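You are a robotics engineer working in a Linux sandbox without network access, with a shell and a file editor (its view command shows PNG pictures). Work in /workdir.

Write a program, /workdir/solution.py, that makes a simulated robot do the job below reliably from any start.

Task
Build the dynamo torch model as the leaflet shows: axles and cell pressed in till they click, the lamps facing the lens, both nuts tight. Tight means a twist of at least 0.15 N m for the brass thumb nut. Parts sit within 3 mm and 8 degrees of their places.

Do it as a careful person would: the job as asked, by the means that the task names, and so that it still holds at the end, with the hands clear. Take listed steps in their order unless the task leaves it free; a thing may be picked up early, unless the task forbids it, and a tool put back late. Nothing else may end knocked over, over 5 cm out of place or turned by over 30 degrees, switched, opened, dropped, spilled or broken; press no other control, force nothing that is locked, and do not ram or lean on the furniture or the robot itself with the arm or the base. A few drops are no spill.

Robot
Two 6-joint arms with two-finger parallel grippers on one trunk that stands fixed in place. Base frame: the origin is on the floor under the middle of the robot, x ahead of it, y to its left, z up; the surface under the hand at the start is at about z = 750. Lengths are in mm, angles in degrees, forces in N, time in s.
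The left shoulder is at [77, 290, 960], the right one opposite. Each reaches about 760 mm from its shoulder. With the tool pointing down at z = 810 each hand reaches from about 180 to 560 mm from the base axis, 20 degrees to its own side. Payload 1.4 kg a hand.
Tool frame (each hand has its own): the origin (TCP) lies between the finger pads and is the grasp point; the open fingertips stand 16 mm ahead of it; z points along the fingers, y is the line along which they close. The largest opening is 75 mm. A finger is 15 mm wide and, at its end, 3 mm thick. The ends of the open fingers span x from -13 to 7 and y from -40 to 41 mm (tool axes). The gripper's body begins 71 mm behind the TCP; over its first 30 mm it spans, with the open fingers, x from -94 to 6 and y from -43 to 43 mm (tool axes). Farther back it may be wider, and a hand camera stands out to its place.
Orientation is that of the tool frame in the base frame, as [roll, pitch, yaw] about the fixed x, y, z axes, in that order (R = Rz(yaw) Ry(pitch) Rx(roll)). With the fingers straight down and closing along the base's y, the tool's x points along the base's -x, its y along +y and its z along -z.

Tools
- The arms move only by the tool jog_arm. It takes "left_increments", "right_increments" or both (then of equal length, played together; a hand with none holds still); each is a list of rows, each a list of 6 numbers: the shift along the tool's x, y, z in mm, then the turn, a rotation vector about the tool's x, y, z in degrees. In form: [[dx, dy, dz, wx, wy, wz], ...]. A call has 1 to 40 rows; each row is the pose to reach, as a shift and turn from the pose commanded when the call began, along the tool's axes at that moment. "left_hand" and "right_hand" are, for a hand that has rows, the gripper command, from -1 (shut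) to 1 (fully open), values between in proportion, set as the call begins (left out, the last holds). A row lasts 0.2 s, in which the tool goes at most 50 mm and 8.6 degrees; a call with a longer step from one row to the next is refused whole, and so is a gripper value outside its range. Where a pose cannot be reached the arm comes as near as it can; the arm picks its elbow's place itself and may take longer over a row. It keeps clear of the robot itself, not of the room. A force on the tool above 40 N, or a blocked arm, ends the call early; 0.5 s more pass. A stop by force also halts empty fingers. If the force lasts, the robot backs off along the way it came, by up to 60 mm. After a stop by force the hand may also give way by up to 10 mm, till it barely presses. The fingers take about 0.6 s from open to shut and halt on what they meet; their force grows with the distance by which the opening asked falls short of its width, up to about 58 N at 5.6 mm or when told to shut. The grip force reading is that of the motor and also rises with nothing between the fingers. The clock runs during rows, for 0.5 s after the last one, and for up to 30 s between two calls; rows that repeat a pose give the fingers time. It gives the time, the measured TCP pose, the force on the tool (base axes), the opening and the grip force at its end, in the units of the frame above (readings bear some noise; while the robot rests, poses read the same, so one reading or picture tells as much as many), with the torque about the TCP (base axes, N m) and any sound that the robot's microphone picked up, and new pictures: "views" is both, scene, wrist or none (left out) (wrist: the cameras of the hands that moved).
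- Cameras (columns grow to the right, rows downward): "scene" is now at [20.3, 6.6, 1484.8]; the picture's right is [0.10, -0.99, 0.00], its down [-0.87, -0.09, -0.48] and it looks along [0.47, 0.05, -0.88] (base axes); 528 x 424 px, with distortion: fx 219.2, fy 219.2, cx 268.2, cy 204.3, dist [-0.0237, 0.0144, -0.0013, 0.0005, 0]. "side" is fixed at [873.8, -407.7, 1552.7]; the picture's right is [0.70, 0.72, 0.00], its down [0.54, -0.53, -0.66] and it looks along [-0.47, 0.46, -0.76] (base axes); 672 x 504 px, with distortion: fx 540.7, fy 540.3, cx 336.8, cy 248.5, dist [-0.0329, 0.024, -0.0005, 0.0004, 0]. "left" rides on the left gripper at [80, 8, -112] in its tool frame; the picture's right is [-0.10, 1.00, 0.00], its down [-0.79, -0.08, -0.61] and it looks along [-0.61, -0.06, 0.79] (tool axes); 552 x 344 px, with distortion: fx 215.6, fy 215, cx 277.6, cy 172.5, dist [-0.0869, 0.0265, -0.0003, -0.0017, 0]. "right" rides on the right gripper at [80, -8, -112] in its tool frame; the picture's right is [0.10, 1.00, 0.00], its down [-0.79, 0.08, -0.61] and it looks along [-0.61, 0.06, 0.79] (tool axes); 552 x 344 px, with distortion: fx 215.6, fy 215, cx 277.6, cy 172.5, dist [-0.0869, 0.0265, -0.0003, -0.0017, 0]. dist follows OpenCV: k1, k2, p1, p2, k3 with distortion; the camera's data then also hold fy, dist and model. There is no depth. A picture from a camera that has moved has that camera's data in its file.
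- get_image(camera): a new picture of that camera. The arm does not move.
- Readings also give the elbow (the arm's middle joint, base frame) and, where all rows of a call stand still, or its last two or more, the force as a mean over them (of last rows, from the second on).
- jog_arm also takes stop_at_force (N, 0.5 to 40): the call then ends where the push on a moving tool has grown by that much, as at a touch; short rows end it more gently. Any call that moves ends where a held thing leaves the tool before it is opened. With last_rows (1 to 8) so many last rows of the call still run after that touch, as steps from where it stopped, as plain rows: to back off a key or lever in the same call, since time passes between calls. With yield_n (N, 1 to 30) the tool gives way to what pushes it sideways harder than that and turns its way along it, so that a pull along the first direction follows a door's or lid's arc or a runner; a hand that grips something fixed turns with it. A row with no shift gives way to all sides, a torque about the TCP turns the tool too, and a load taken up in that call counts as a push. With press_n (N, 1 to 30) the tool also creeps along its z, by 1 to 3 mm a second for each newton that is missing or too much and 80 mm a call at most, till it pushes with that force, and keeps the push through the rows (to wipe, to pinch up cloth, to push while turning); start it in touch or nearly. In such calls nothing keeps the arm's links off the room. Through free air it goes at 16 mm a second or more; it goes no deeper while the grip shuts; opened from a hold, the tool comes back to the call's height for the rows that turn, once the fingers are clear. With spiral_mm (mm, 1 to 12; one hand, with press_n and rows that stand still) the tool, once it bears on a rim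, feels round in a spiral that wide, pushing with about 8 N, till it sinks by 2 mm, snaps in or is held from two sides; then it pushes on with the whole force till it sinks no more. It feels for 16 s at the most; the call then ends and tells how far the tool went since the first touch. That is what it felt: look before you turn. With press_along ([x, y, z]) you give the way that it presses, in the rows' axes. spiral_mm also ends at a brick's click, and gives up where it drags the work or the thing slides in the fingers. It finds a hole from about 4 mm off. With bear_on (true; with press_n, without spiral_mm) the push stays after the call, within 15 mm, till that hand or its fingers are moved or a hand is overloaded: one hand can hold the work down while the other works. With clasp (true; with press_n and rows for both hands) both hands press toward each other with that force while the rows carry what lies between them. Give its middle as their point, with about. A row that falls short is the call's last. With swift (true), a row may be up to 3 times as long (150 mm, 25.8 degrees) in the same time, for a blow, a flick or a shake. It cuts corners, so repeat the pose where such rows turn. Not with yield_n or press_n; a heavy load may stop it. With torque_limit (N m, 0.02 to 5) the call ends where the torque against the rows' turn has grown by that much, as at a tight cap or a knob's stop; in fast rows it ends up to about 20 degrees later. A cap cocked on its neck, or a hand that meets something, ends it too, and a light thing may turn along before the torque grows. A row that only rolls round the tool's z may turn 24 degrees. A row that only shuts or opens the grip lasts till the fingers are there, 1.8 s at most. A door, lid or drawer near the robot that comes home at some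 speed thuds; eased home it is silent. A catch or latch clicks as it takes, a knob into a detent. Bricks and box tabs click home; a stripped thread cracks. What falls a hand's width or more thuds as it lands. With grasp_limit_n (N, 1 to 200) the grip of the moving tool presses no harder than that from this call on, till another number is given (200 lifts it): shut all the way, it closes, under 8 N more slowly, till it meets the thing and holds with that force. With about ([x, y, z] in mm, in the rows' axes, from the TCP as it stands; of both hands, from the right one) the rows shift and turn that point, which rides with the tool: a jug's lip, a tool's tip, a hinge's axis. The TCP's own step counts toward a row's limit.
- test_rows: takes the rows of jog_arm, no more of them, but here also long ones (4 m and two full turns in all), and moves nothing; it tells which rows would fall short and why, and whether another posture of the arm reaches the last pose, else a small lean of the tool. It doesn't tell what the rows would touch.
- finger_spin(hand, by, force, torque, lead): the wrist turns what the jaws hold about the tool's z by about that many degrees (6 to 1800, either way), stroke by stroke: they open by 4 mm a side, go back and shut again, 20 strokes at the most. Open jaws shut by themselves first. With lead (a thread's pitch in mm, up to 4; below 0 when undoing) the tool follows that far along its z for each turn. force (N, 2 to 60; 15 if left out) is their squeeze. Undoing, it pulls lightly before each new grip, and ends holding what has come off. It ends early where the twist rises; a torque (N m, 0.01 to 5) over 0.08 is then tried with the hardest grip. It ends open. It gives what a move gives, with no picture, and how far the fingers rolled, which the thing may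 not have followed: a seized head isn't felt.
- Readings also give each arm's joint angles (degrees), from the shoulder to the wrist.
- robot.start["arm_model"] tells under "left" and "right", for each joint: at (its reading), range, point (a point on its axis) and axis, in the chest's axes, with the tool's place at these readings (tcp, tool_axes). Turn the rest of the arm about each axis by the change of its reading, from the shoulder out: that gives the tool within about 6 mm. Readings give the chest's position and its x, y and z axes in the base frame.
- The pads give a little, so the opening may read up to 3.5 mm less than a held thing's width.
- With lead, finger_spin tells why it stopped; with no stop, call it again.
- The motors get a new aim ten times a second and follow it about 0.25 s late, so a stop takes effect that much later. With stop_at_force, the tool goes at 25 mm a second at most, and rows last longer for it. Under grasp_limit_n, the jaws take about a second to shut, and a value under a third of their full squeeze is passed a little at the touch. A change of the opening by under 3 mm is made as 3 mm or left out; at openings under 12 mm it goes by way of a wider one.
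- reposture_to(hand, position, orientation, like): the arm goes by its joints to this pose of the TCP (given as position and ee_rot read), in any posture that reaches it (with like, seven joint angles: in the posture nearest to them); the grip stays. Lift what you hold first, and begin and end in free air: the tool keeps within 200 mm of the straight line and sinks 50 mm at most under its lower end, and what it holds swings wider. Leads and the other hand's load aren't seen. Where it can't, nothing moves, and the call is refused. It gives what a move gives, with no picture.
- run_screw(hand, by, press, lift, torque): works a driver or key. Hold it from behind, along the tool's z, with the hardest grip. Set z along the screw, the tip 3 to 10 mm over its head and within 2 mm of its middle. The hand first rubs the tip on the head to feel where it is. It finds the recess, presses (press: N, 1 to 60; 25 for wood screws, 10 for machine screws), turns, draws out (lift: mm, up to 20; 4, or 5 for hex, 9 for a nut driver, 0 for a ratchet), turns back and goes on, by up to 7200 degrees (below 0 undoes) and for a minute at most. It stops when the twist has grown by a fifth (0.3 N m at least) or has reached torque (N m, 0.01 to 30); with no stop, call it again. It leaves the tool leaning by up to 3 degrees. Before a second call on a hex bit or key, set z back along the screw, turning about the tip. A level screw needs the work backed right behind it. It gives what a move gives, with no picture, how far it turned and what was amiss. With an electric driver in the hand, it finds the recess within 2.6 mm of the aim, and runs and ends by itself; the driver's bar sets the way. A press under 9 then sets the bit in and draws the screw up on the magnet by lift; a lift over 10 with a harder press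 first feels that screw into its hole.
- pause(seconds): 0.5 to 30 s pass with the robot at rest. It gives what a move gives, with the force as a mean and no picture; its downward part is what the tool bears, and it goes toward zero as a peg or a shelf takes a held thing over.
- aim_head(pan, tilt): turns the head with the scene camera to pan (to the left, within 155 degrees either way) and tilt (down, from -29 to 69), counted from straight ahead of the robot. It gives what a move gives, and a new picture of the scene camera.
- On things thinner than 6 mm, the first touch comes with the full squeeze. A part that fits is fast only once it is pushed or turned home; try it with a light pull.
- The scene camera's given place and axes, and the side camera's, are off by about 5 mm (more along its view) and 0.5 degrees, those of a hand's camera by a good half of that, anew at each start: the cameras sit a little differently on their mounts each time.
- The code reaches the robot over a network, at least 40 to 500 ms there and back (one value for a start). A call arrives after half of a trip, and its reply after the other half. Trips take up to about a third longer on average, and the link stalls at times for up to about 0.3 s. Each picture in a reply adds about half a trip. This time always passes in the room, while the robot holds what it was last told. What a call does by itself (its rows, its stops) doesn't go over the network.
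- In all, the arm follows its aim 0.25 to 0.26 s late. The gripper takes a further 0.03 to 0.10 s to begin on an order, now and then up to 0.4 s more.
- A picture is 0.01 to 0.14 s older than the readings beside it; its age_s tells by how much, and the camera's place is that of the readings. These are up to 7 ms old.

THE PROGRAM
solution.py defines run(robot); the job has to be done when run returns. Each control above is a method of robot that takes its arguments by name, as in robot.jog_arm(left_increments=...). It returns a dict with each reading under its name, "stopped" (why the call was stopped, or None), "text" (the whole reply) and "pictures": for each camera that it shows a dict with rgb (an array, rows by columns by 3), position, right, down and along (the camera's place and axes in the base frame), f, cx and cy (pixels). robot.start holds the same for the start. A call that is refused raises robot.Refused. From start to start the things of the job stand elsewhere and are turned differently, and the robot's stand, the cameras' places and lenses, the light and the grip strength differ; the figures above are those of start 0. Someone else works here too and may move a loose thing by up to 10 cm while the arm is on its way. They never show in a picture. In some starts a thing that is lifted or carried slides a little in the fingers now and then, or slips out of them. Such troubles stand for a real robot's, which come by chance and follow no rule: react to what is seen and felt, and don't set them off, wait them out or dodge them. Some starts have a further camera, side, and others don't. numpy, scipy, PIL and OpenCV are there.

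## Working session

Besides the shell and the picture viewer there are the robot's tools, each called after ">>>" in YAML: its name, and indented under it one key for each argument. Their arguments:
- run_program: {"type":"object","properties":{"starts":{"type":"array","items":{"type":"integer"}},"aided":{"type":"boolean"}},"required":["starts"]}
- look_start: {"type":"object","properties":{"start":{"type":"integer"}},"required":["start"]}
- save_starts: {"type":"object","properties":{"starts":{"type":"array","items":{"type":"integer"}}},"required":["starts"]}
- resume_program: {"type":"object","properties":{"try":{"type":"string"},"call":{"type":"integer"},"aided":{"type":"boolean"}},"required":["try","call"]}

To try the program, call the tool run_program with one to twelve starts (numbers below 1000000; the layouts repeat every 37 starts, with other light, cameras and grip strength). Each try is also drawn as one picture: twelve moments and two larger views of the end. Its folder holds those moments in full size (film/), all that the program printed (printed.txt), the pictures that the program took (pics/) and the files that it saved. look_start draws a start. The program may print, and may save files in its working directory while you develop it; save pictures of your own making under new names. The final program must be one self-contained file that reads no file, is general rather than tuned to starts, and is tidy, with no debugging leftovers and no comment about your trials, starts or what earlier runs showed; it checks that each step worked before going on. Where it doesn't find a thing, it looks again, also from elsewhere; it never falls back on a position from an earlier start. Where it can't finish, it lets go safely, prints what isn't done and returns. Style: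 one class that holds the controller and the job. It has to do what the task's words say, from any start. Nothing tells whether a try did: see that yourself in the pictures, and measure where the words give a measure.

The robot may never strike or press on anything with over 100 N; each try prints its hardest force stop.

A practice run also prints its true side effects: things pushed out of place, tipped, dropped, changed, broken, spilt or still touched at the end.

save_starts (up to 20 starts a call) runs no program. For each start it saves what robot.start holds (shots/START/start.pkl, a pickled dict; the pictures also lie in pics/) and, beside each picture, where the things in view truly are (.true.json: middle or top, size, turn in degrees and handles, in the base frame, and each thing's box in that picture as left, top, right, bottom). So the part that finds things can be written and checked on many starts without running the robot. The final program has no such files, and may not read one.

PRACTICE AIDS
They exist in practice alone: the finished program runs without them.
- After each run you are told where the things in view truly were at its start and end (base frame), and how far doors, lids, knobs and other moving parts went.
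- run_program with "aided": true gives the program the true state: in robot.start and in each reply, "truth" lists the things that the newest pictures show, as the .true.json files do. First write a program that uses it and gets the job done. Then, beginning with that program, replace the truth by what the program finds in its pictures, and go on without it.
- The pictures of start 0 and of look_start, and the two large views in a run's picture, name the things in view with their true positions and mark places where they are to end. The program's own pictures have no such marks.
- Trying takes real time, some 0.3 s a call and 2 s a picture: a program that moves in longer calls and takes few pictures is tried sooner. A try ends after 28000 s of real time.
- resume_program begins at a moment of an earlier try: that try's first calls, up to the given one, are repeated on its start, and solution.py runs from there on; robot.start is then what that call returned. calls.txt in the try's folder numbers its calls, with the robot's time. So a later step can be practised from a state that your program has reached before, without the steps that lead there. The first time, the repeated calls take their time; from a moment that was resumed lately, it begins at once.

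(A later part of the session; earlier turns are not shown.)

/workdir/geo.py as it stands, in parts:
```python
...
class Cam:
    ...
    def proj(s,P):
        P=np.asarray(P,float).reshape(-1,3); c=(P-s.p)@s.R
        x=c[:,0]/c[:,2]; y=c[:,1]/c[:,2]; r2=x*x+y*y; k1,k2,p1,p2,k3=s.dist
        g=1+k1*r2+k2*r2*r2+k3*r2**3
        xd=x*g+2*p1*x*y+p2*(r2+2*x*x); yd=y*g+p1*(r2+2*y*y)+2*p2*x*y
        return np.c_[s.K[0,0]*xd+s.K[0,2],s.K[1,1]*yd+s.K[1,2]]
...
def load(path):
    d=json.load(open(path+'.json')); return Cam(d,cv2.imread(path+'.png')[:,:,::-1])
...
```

View /workdir/v/o0.png

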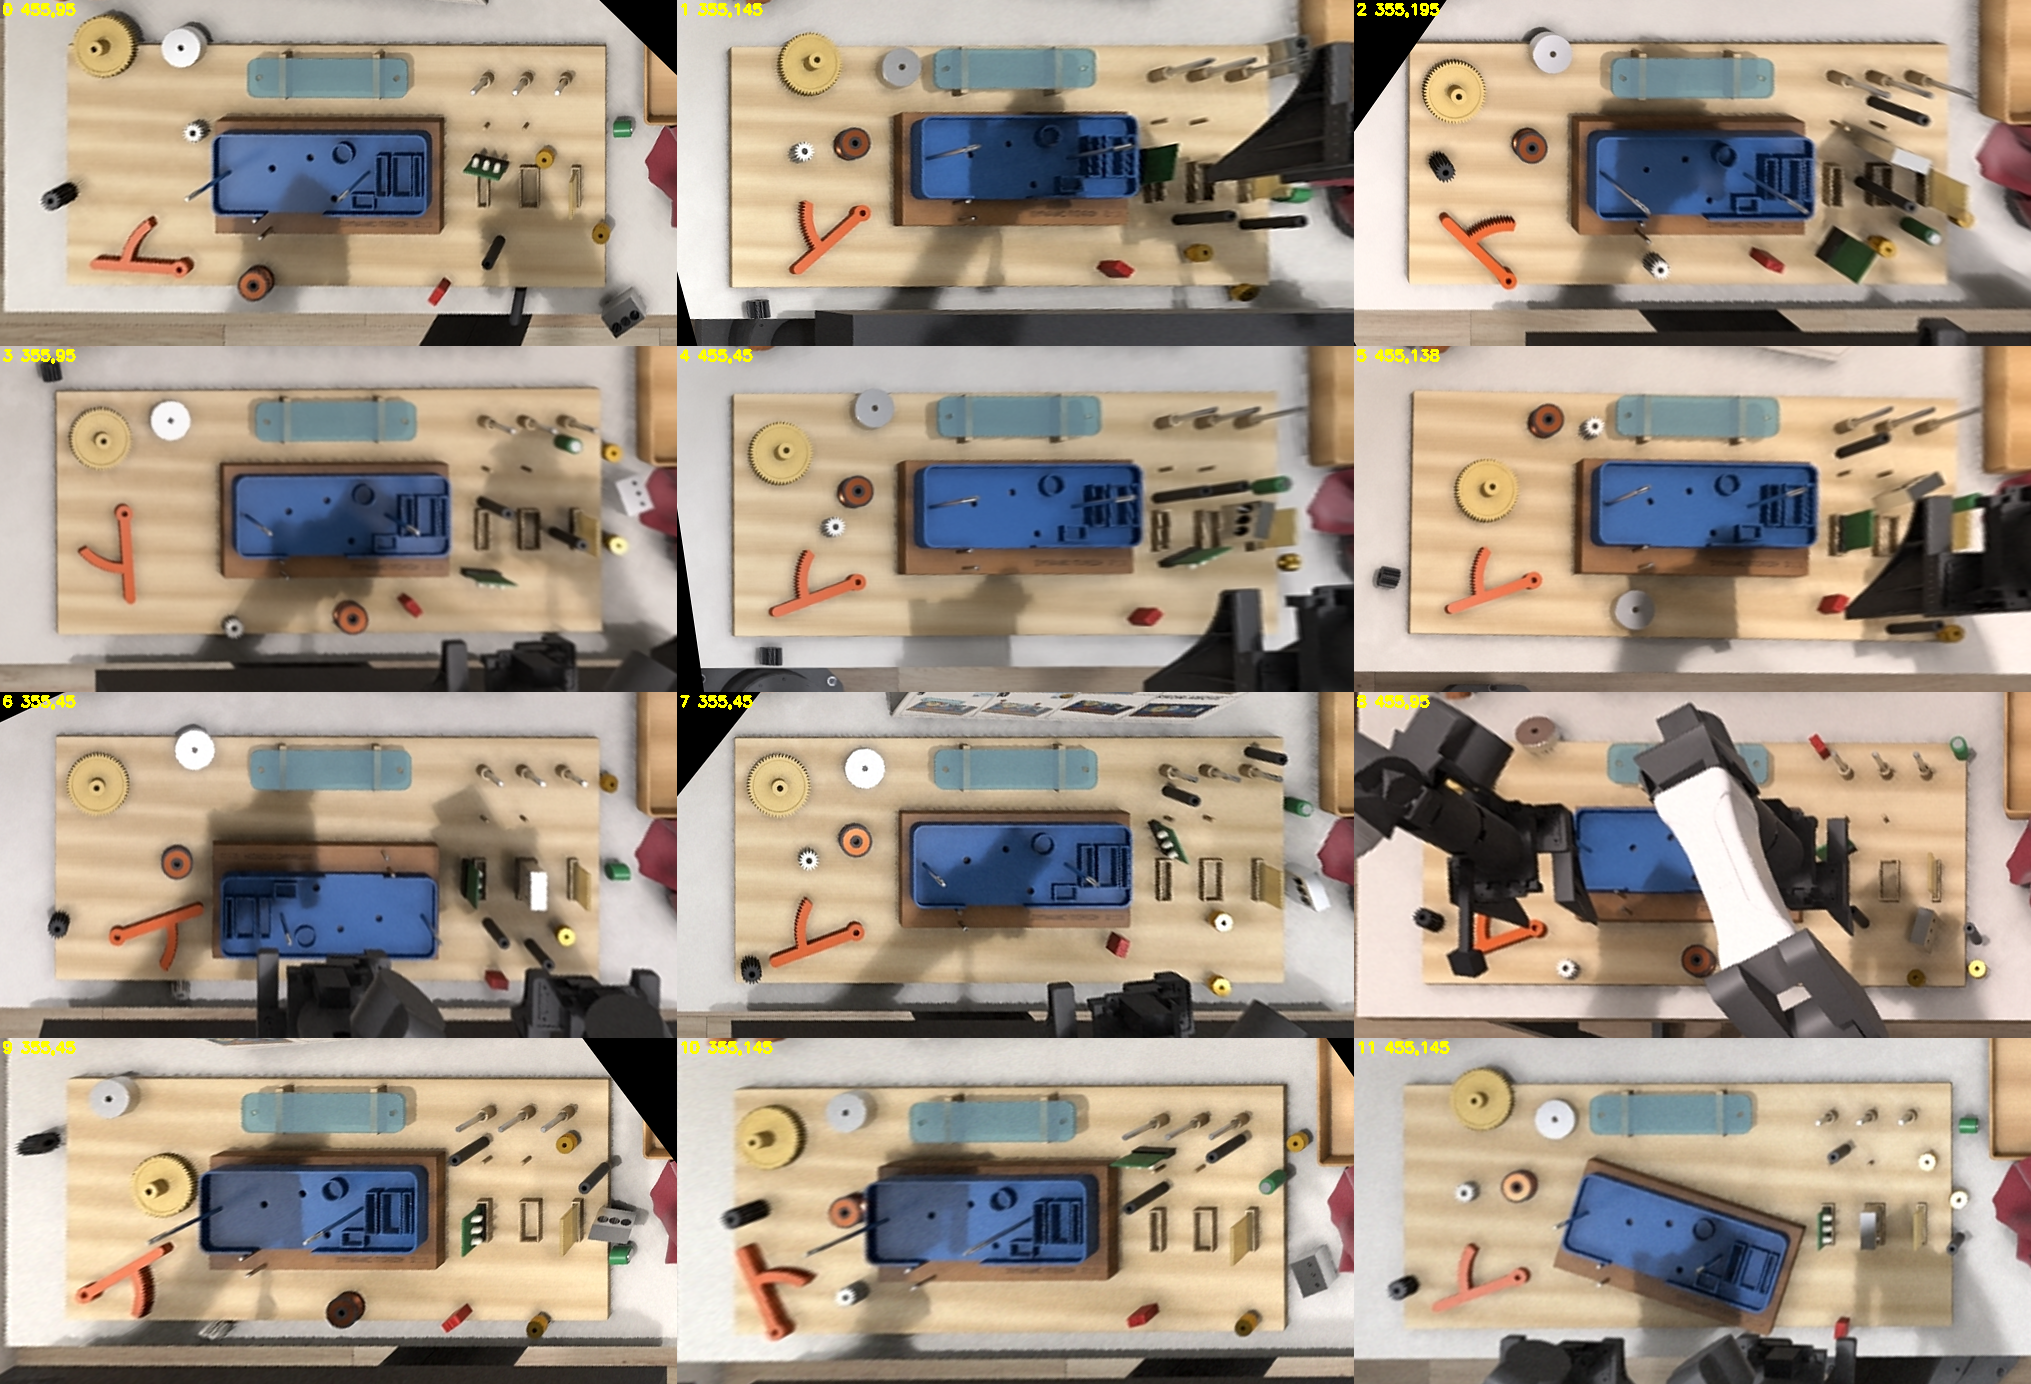

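View /workdir/v/o1.png

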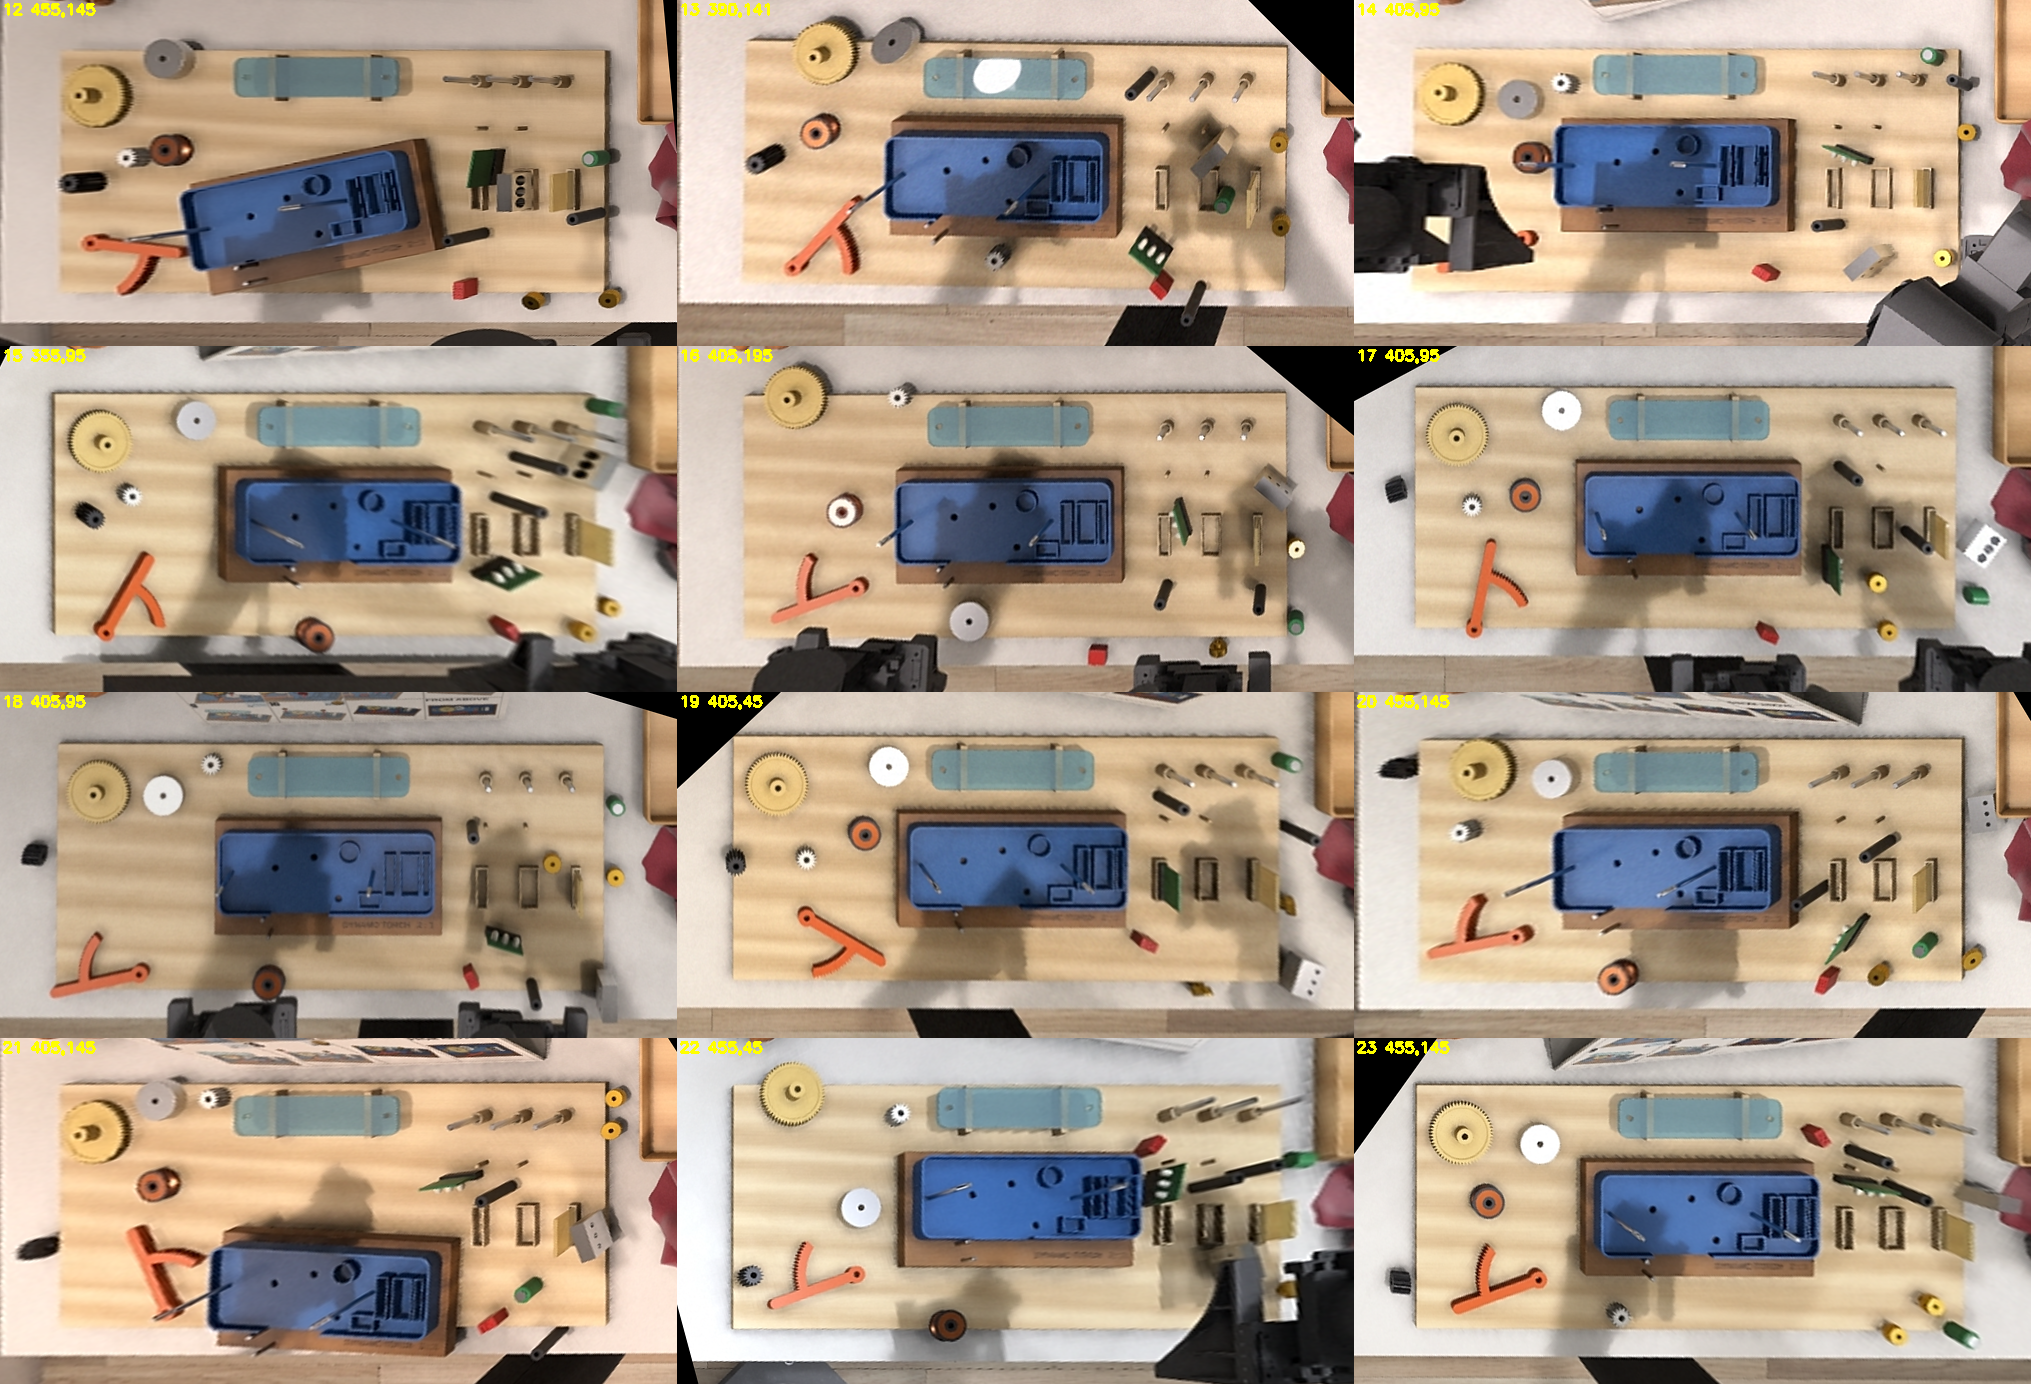

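View /workdir/v/o2.png

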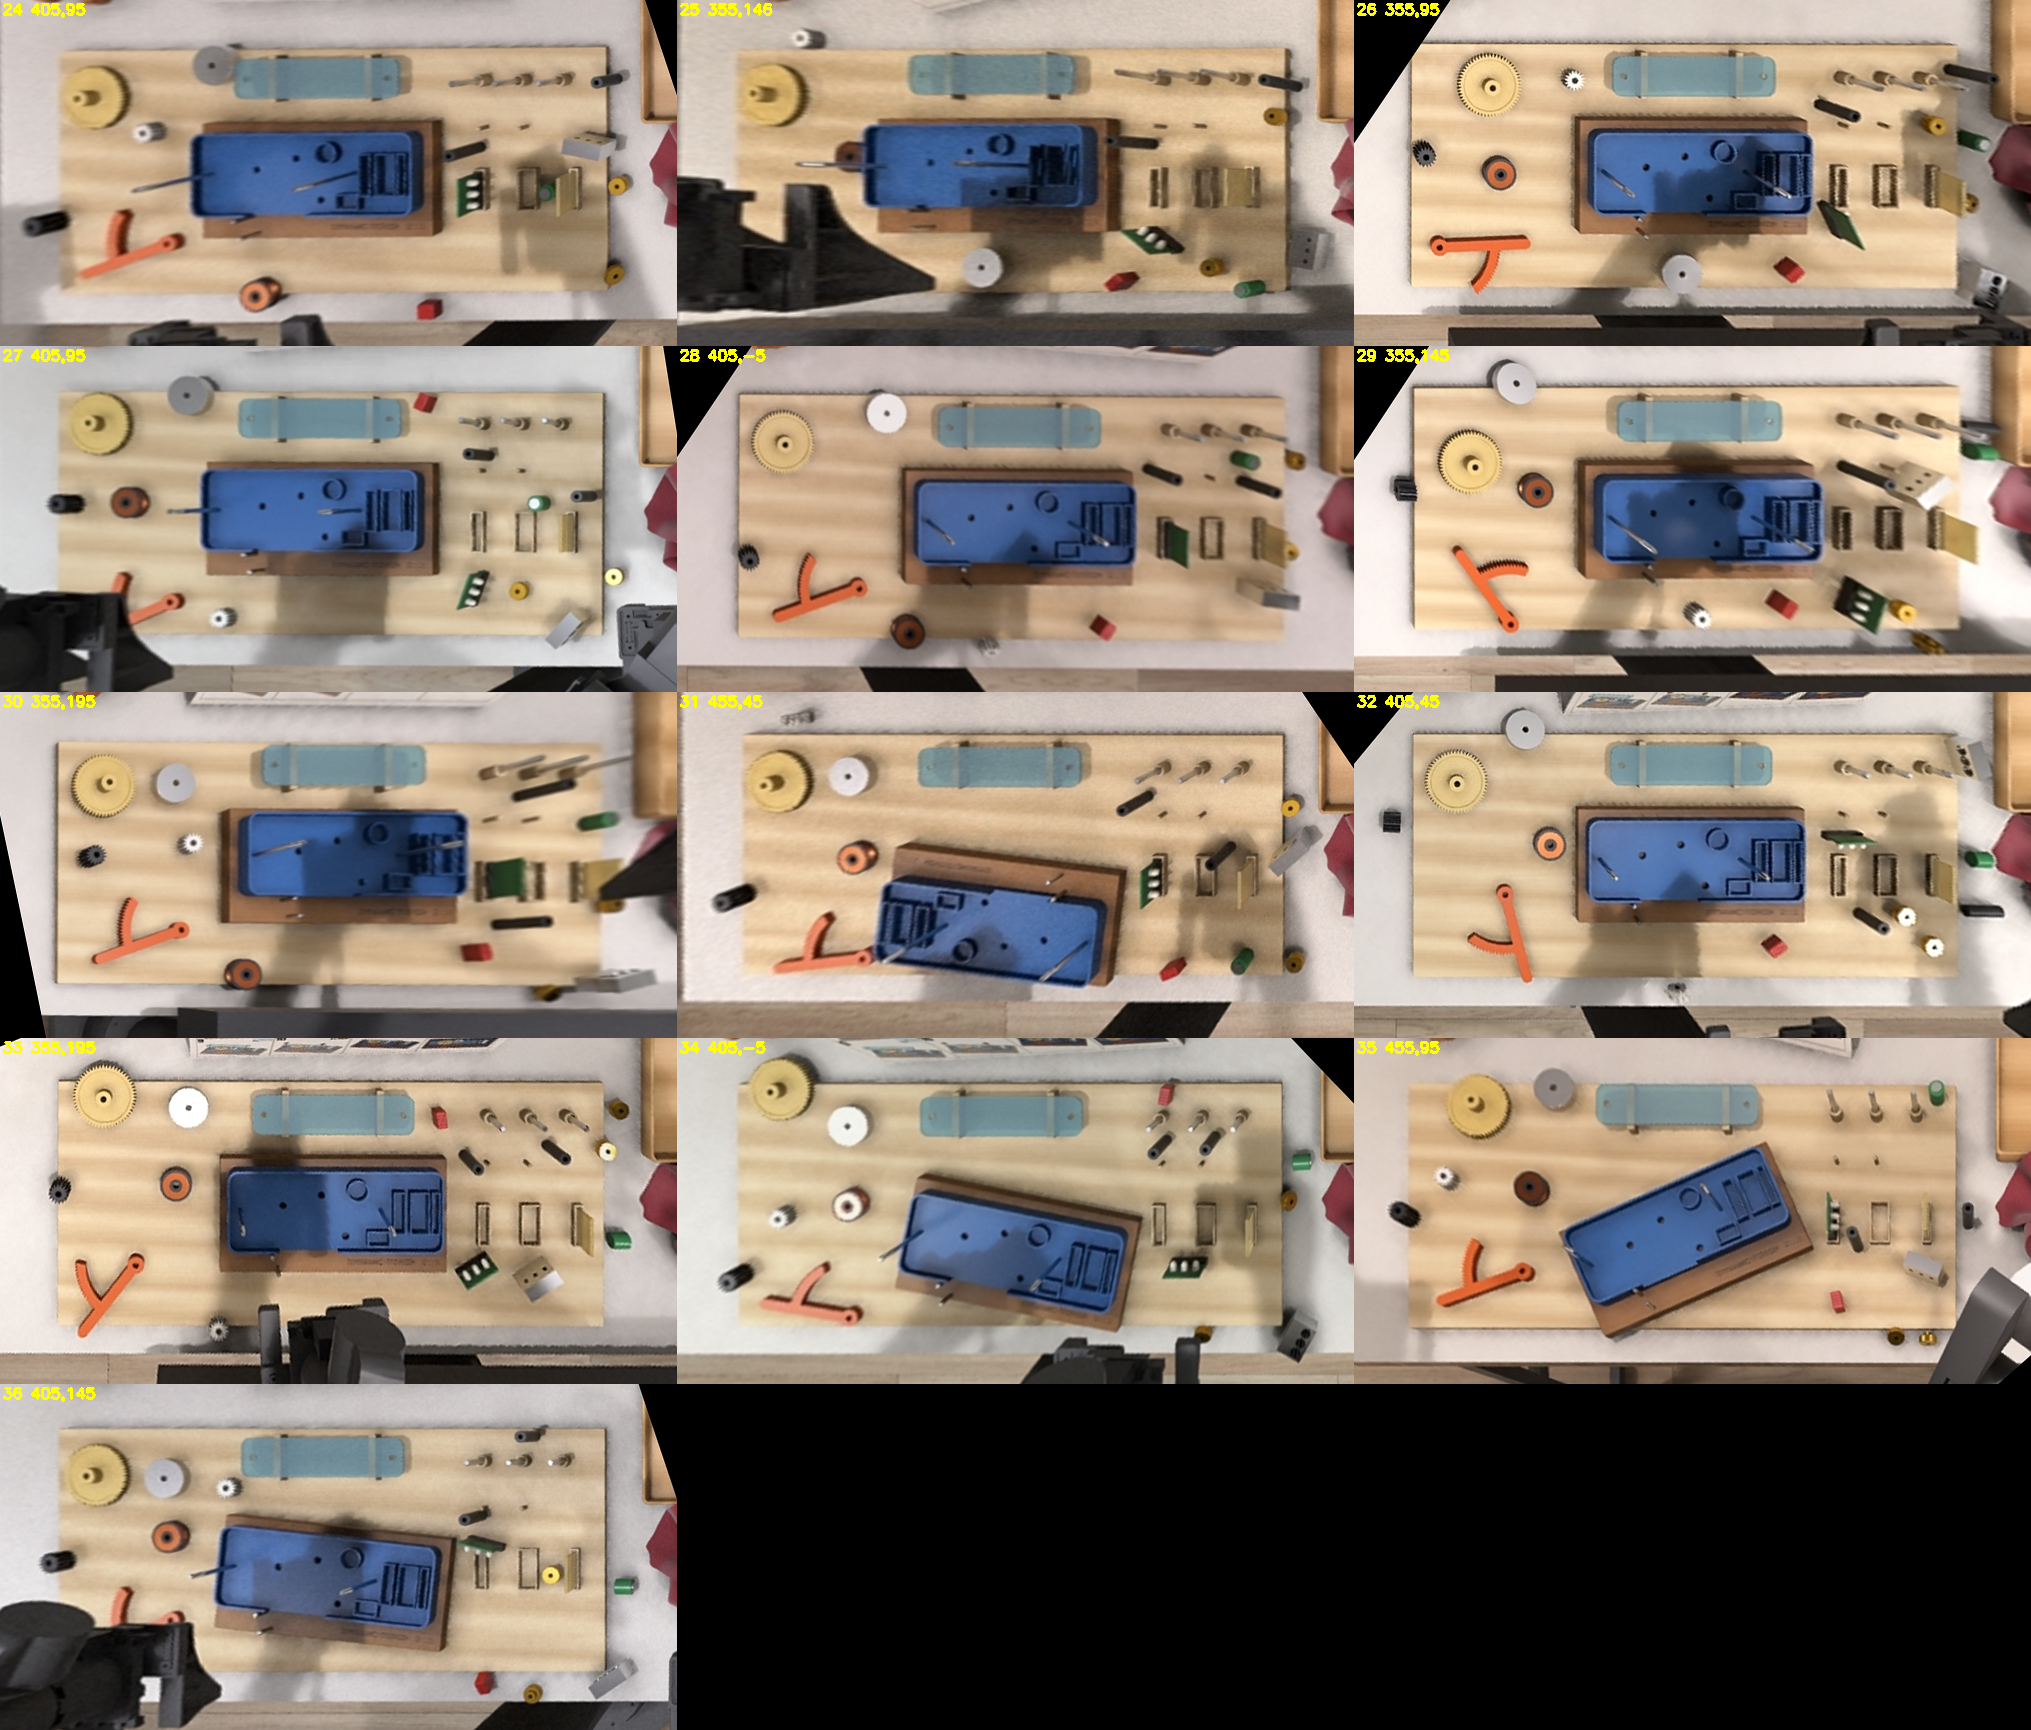

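```bash
cd /workdir
cat > grid.py <<'E'
import sys,cv2,numpy as np
def grid(src,x0,y0,x1,y1,s,g=1.0,step=20):
    im=cv2.imread(src) if isinstance(src,str) else src
    M=np.array([[s,0,-x0*s],[0,s,-y0*s]],float)
    im=cv2.warpAffine(im,M,(int((x1-x0)*s),int((y1-y0)*s)),flags=cv2.INTER_CUBIC)
    im=(255*(im/255.)**g).astype(np.uint8)
    for x in range(-(-x0//step)*step,x1,step):
        cv2.putText(im,str(x),(int((x-x0)*s)-8,12),0,.4,(0,255,255),1)
        for y in range(-(-y0//step)*step,y1,step): cv2.circle(im,(int((x-x0)*s),int((y-y0)*s)),1,(0,255,255),-1)
    for y in range(-(-y0//step)*step,y1,step): cv2.putText(im,str(y),(0,int((y-y0)*s)+4),0,.4,(0,255,255),1)
    return im
E
python3 -c "
from grid import *
a=[grid(f'runs/007_start1/pics/{k}_left.png',70,0,470,200,4,.75) for k in ('007','022')]
cv2.imwrite('v/m.png',np.vstack(a))"
```

```text
(no output)
```

View /workdir/v/m.png

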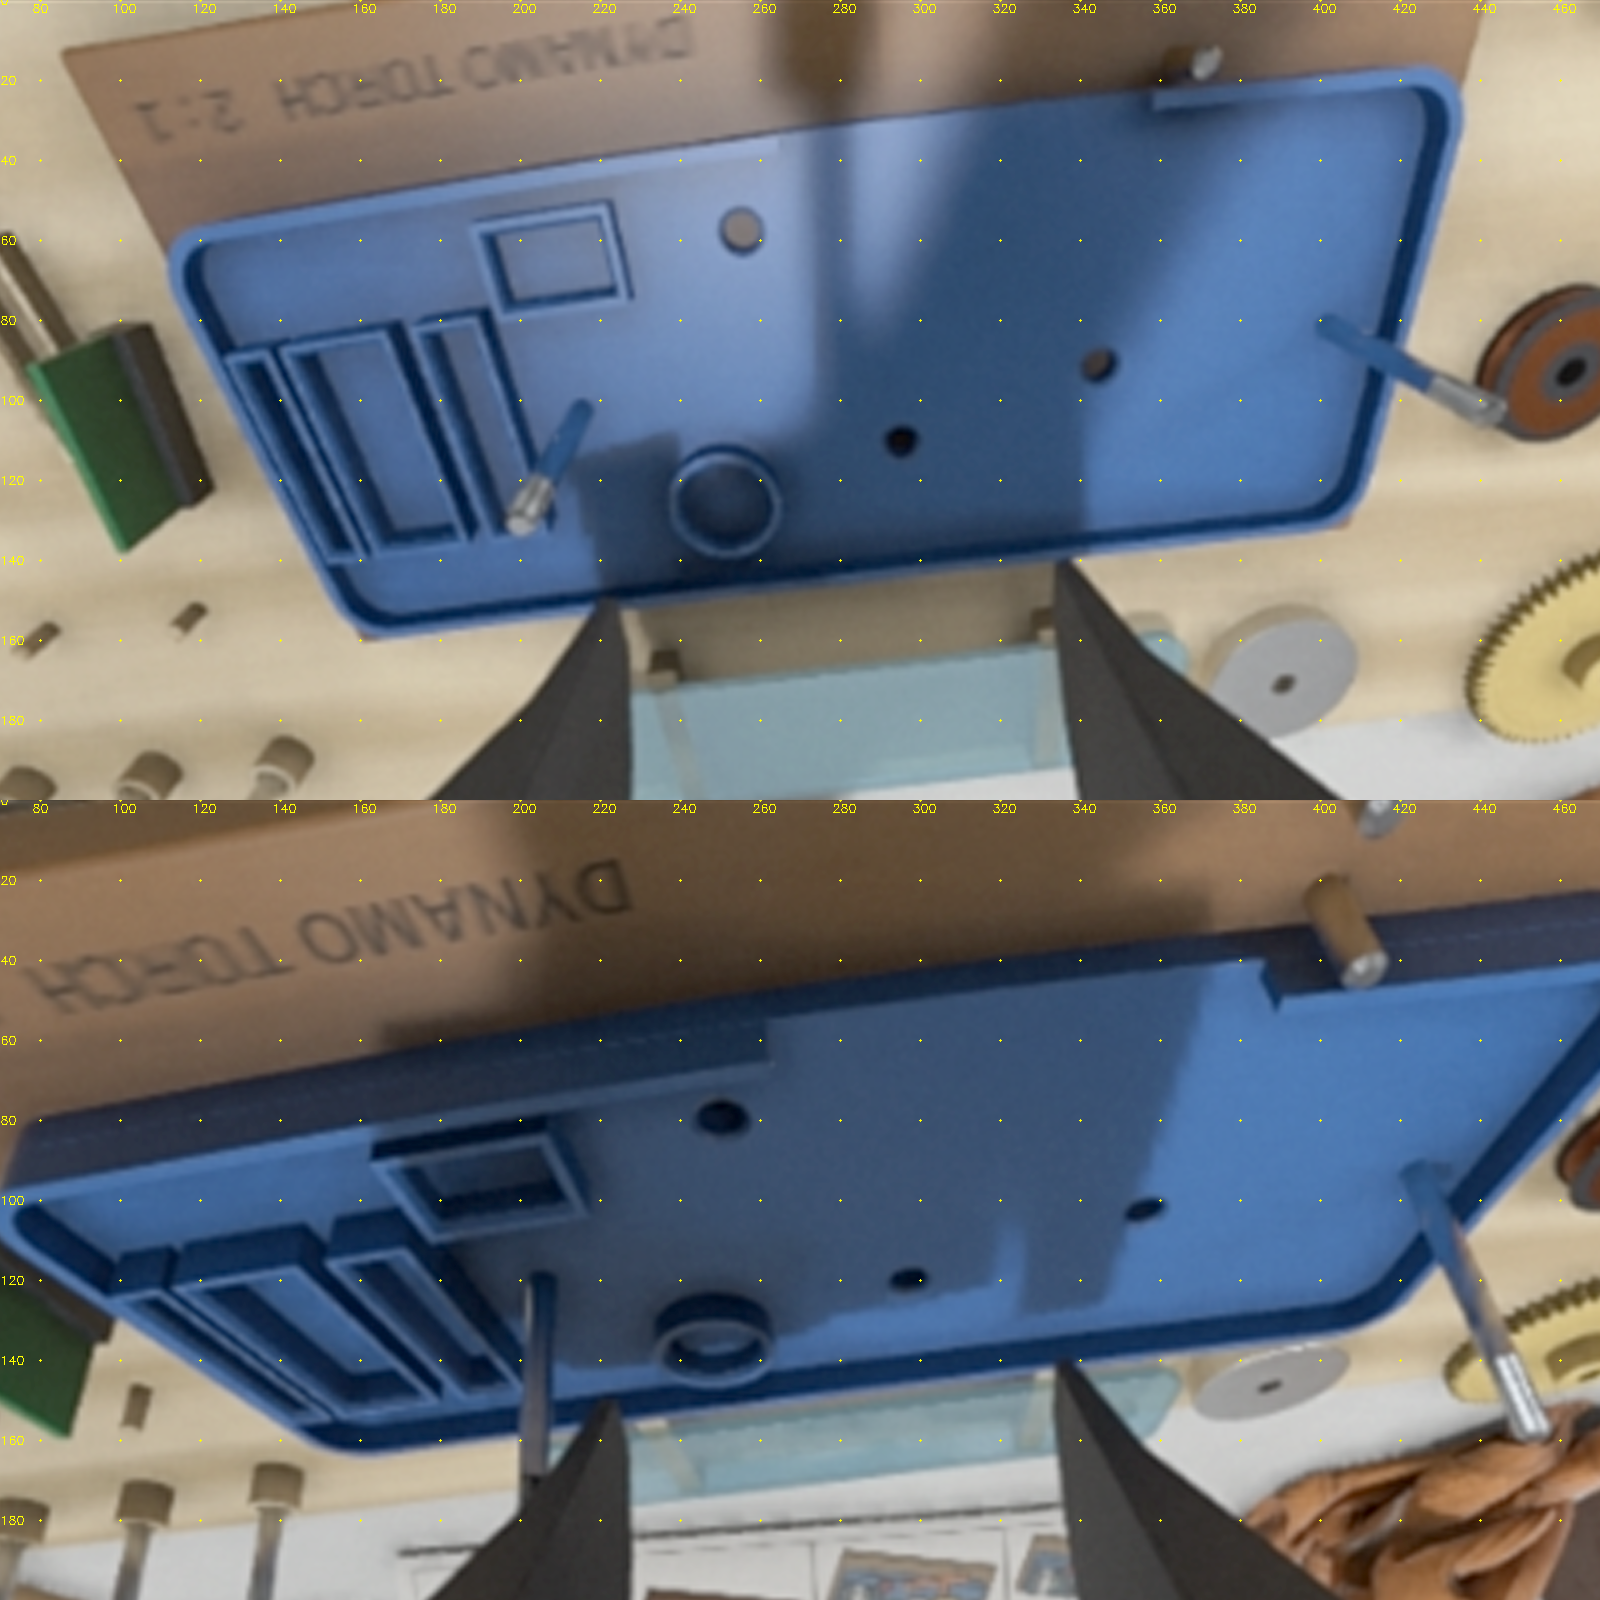

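```bash
cd /workdir; cat > ba0.py <<'E'
from geo import *
from scipy.optimize import least_squares
from scipy.spatial.transform import Rotation as Rot
import copy
P=dict(hb=14,hf=24,hr=32,hp=32,hs=32,hring=32,hpin=40,Lx=15,Ly=-25,Bx=-17,By=25,Ax=-60,Ay=10,SRx=55,SRy=15,SLx=-125,SLy=15,Cx=30,Cy=40,Px=-80,Py=-48,
 sw0=35,sw1=65,sw2=-30,sw3=-10,l0=65,l1=80,l2=-10,l3=45,r0=85,r1=110,r2=-10,r3=45,e0=112,e1=122,e2=-10,e3=45,gR=10,gL=-70,yn=-40)
def pts(p):
    g=type('o',(),p)
    return dict(bnr=(155,-78,g.hb),bfr=(155,78,g.hb),bfl=(-155,78,g.hb),L=(g.Lx,g.Ly,g.hf),B=(g.Bx,g.By,g.hf),A=(g.Ax,g.Ay,g.hf),SRt=(g.SRx,g.SRy,91),SRb=(g.SRx,g.SRy,g.hf),SLt=(g.SLx,g.SLy,91),SLb=(g.SLx,g.SLy,g.hf),
     C=(g.Cx,g.Cy,g.hring),Pt=(g.Px,g.Py,g.hpin),Pb=(g.Px,g.Py,g.hb),
     s1=(g.sw1,g.sw2,g.hp),s2=(g.sw0,g.sw2,g.hp),s3=(g.sw0,g.sw3,g.hp),s4=(g.sw1,g.sw3,g.hp),
     l1=(g.l1,g.l2,g.hs),l2=(g.l0,g.l2,g.hs),l4=(g.l1,g.l3,g.hs),
     r1=(g.r1,g.r2,g.hs),r2=(g.r0,g.r2,g.hs),r3=(g.r0,g.r3,g.hs),r4=(g.r1,g.r3,g.hs),
     e1=(g.e1,g.e2,g.hs),e2=(g.e0,g.e2,g.hs),e3=(g.e0,g.e3,g.hs),e4=(g.e1,g.e3,g.hs),gR=(g.gR,g.yn,g.hr),gL=(g.gL,g.yn,g.hr))
obs={'007':dict(bnr=(85.75,12.5),bfr=(161.2,160),bfl=(407.5,131),L=(255.3,57.7),B=(295.3,110.2),A=(344.5,91),SRt=(200.3,130.3),SRb=(215.5,101.7),SLt=(443,102.7),SLb=(401.7,81),C=(251.2,126),Pt=(371.5,15),
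 s1=(188,55),s2=(222.7,50.5),s3=(228.2,74.7),s4=(195.7,79.2),l1=(173.2,80.2),l2=(192.2,77.5),l4=(194.5,134),r1=(139.5,86.2),r2=(171,80.2),r3=(187,135.5),r4=(162.7,138.7),e1=(126,88.7),e2=(138.7,86.2),e3=(160.5,140),e4=(152.2,141),gR=(264.5,34.5),gL=(358,23)),
'022':dict(L=(250.5,79.2),B=(297,119.7),A=(356.2,102),SRb=(205.2,120),SLt=(452.7,157.5),SLb=(425.2,93.2),C=(248.7,138),Pt=(411,41.7),Pb=(402,23),s1=(162.7,89.2),s2=(208,82),s3=(216.5,104.2),s4=(177,110.5),l1=(151.5,114.2),l2=(173.5,111.2),l4=(185,149.5),
 r1=(113.5,120),r2=(149,114.7),r3=(180.5,149.7),r4=(155,153.7),e1=(97.5,124.2),e2=(112,121.7),e3=(153,155),e4=(144.5,156.2),gR=(263,65),gL=(389.5,49))}
Rc=np.array([[0,1,0],[-1,0,0],[0,0,1.]]); pc=np.array([355,145,760.])
cams={k:load(f'runs/007_start1/pics/{k}_left') for k in obs}
K=list(P)
def f(x):
    p=dict(zip(K,x)); q=pts(p); r=[]
    for i,k in enumerate(obs):
        d=x[len(K)+6*i:][:6]; c=copy.copy(cams[k]); c.p=c.p+d[:3]; c.R=Rot.from_rotvec(d[3:],degrees=True).as_matrix()@c.R
        r+=list((c.proj(np.array([q[n] for n in obs[k]])@Rc.T+pc)-np.array(list(obs[k].values()))).ravel())
    return np.array(r)
s=least_squares(f,np.r_[list(P.values()),np.zeros(12)])
print({k:round(v,1) for k,v in zip(K,s.x.tolist())}); print(s.x[len(K):].reshape(-1,6).round(2)); print(np.sqrt((s.fun**2).mean()),np.abs(s.fun).max())
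E
python3 ba0.py
```

```text
{'hb': 19.8, 'hf': 26.9, 'hr': 36.0, 'hp': 36.2, 'hs': 39.5, 'hring': 34.9, 'hpin': 37.4, 'Lx': 16.8, 'Ly': -23.7, 'Bx': -16.8, 'By': 32.2, 'Ax': -69.5, 'Ay': 17.0, 'SRx': 65.1, 'SRy': 13.5, 'SLx': -130.3, 'SLy': 13.9, 'Cx': 31.8, 'Cy': 40.7, 'Px': -85.5, 'Py': -47.9, 'sw0': 43.9, 'sw1': 75.4, 'sw2': -34.8, 'sw3': -13.7, 'l0': 76.7, 'l1': 94.3, 'l2': -16.7, 'l3': 39.1, 'r0': 98.2, 'r1': 127.3, 'r2': -16.3, 'r3': 38.9, 'e0': 129.5, 'e1': 140.9, 'e2': -15.7, 'e3': 40.7, 'gR': 5.5, 'gL': -74.6, 'yn': -42.5}
[[ 5.58 -4.94  5.88  3.25  1.   -0.78]
 [ 2.4   0.68  3.3   2.71  0.73  0.1 ]]
0.6648484510433067 2.2648460528767487
```

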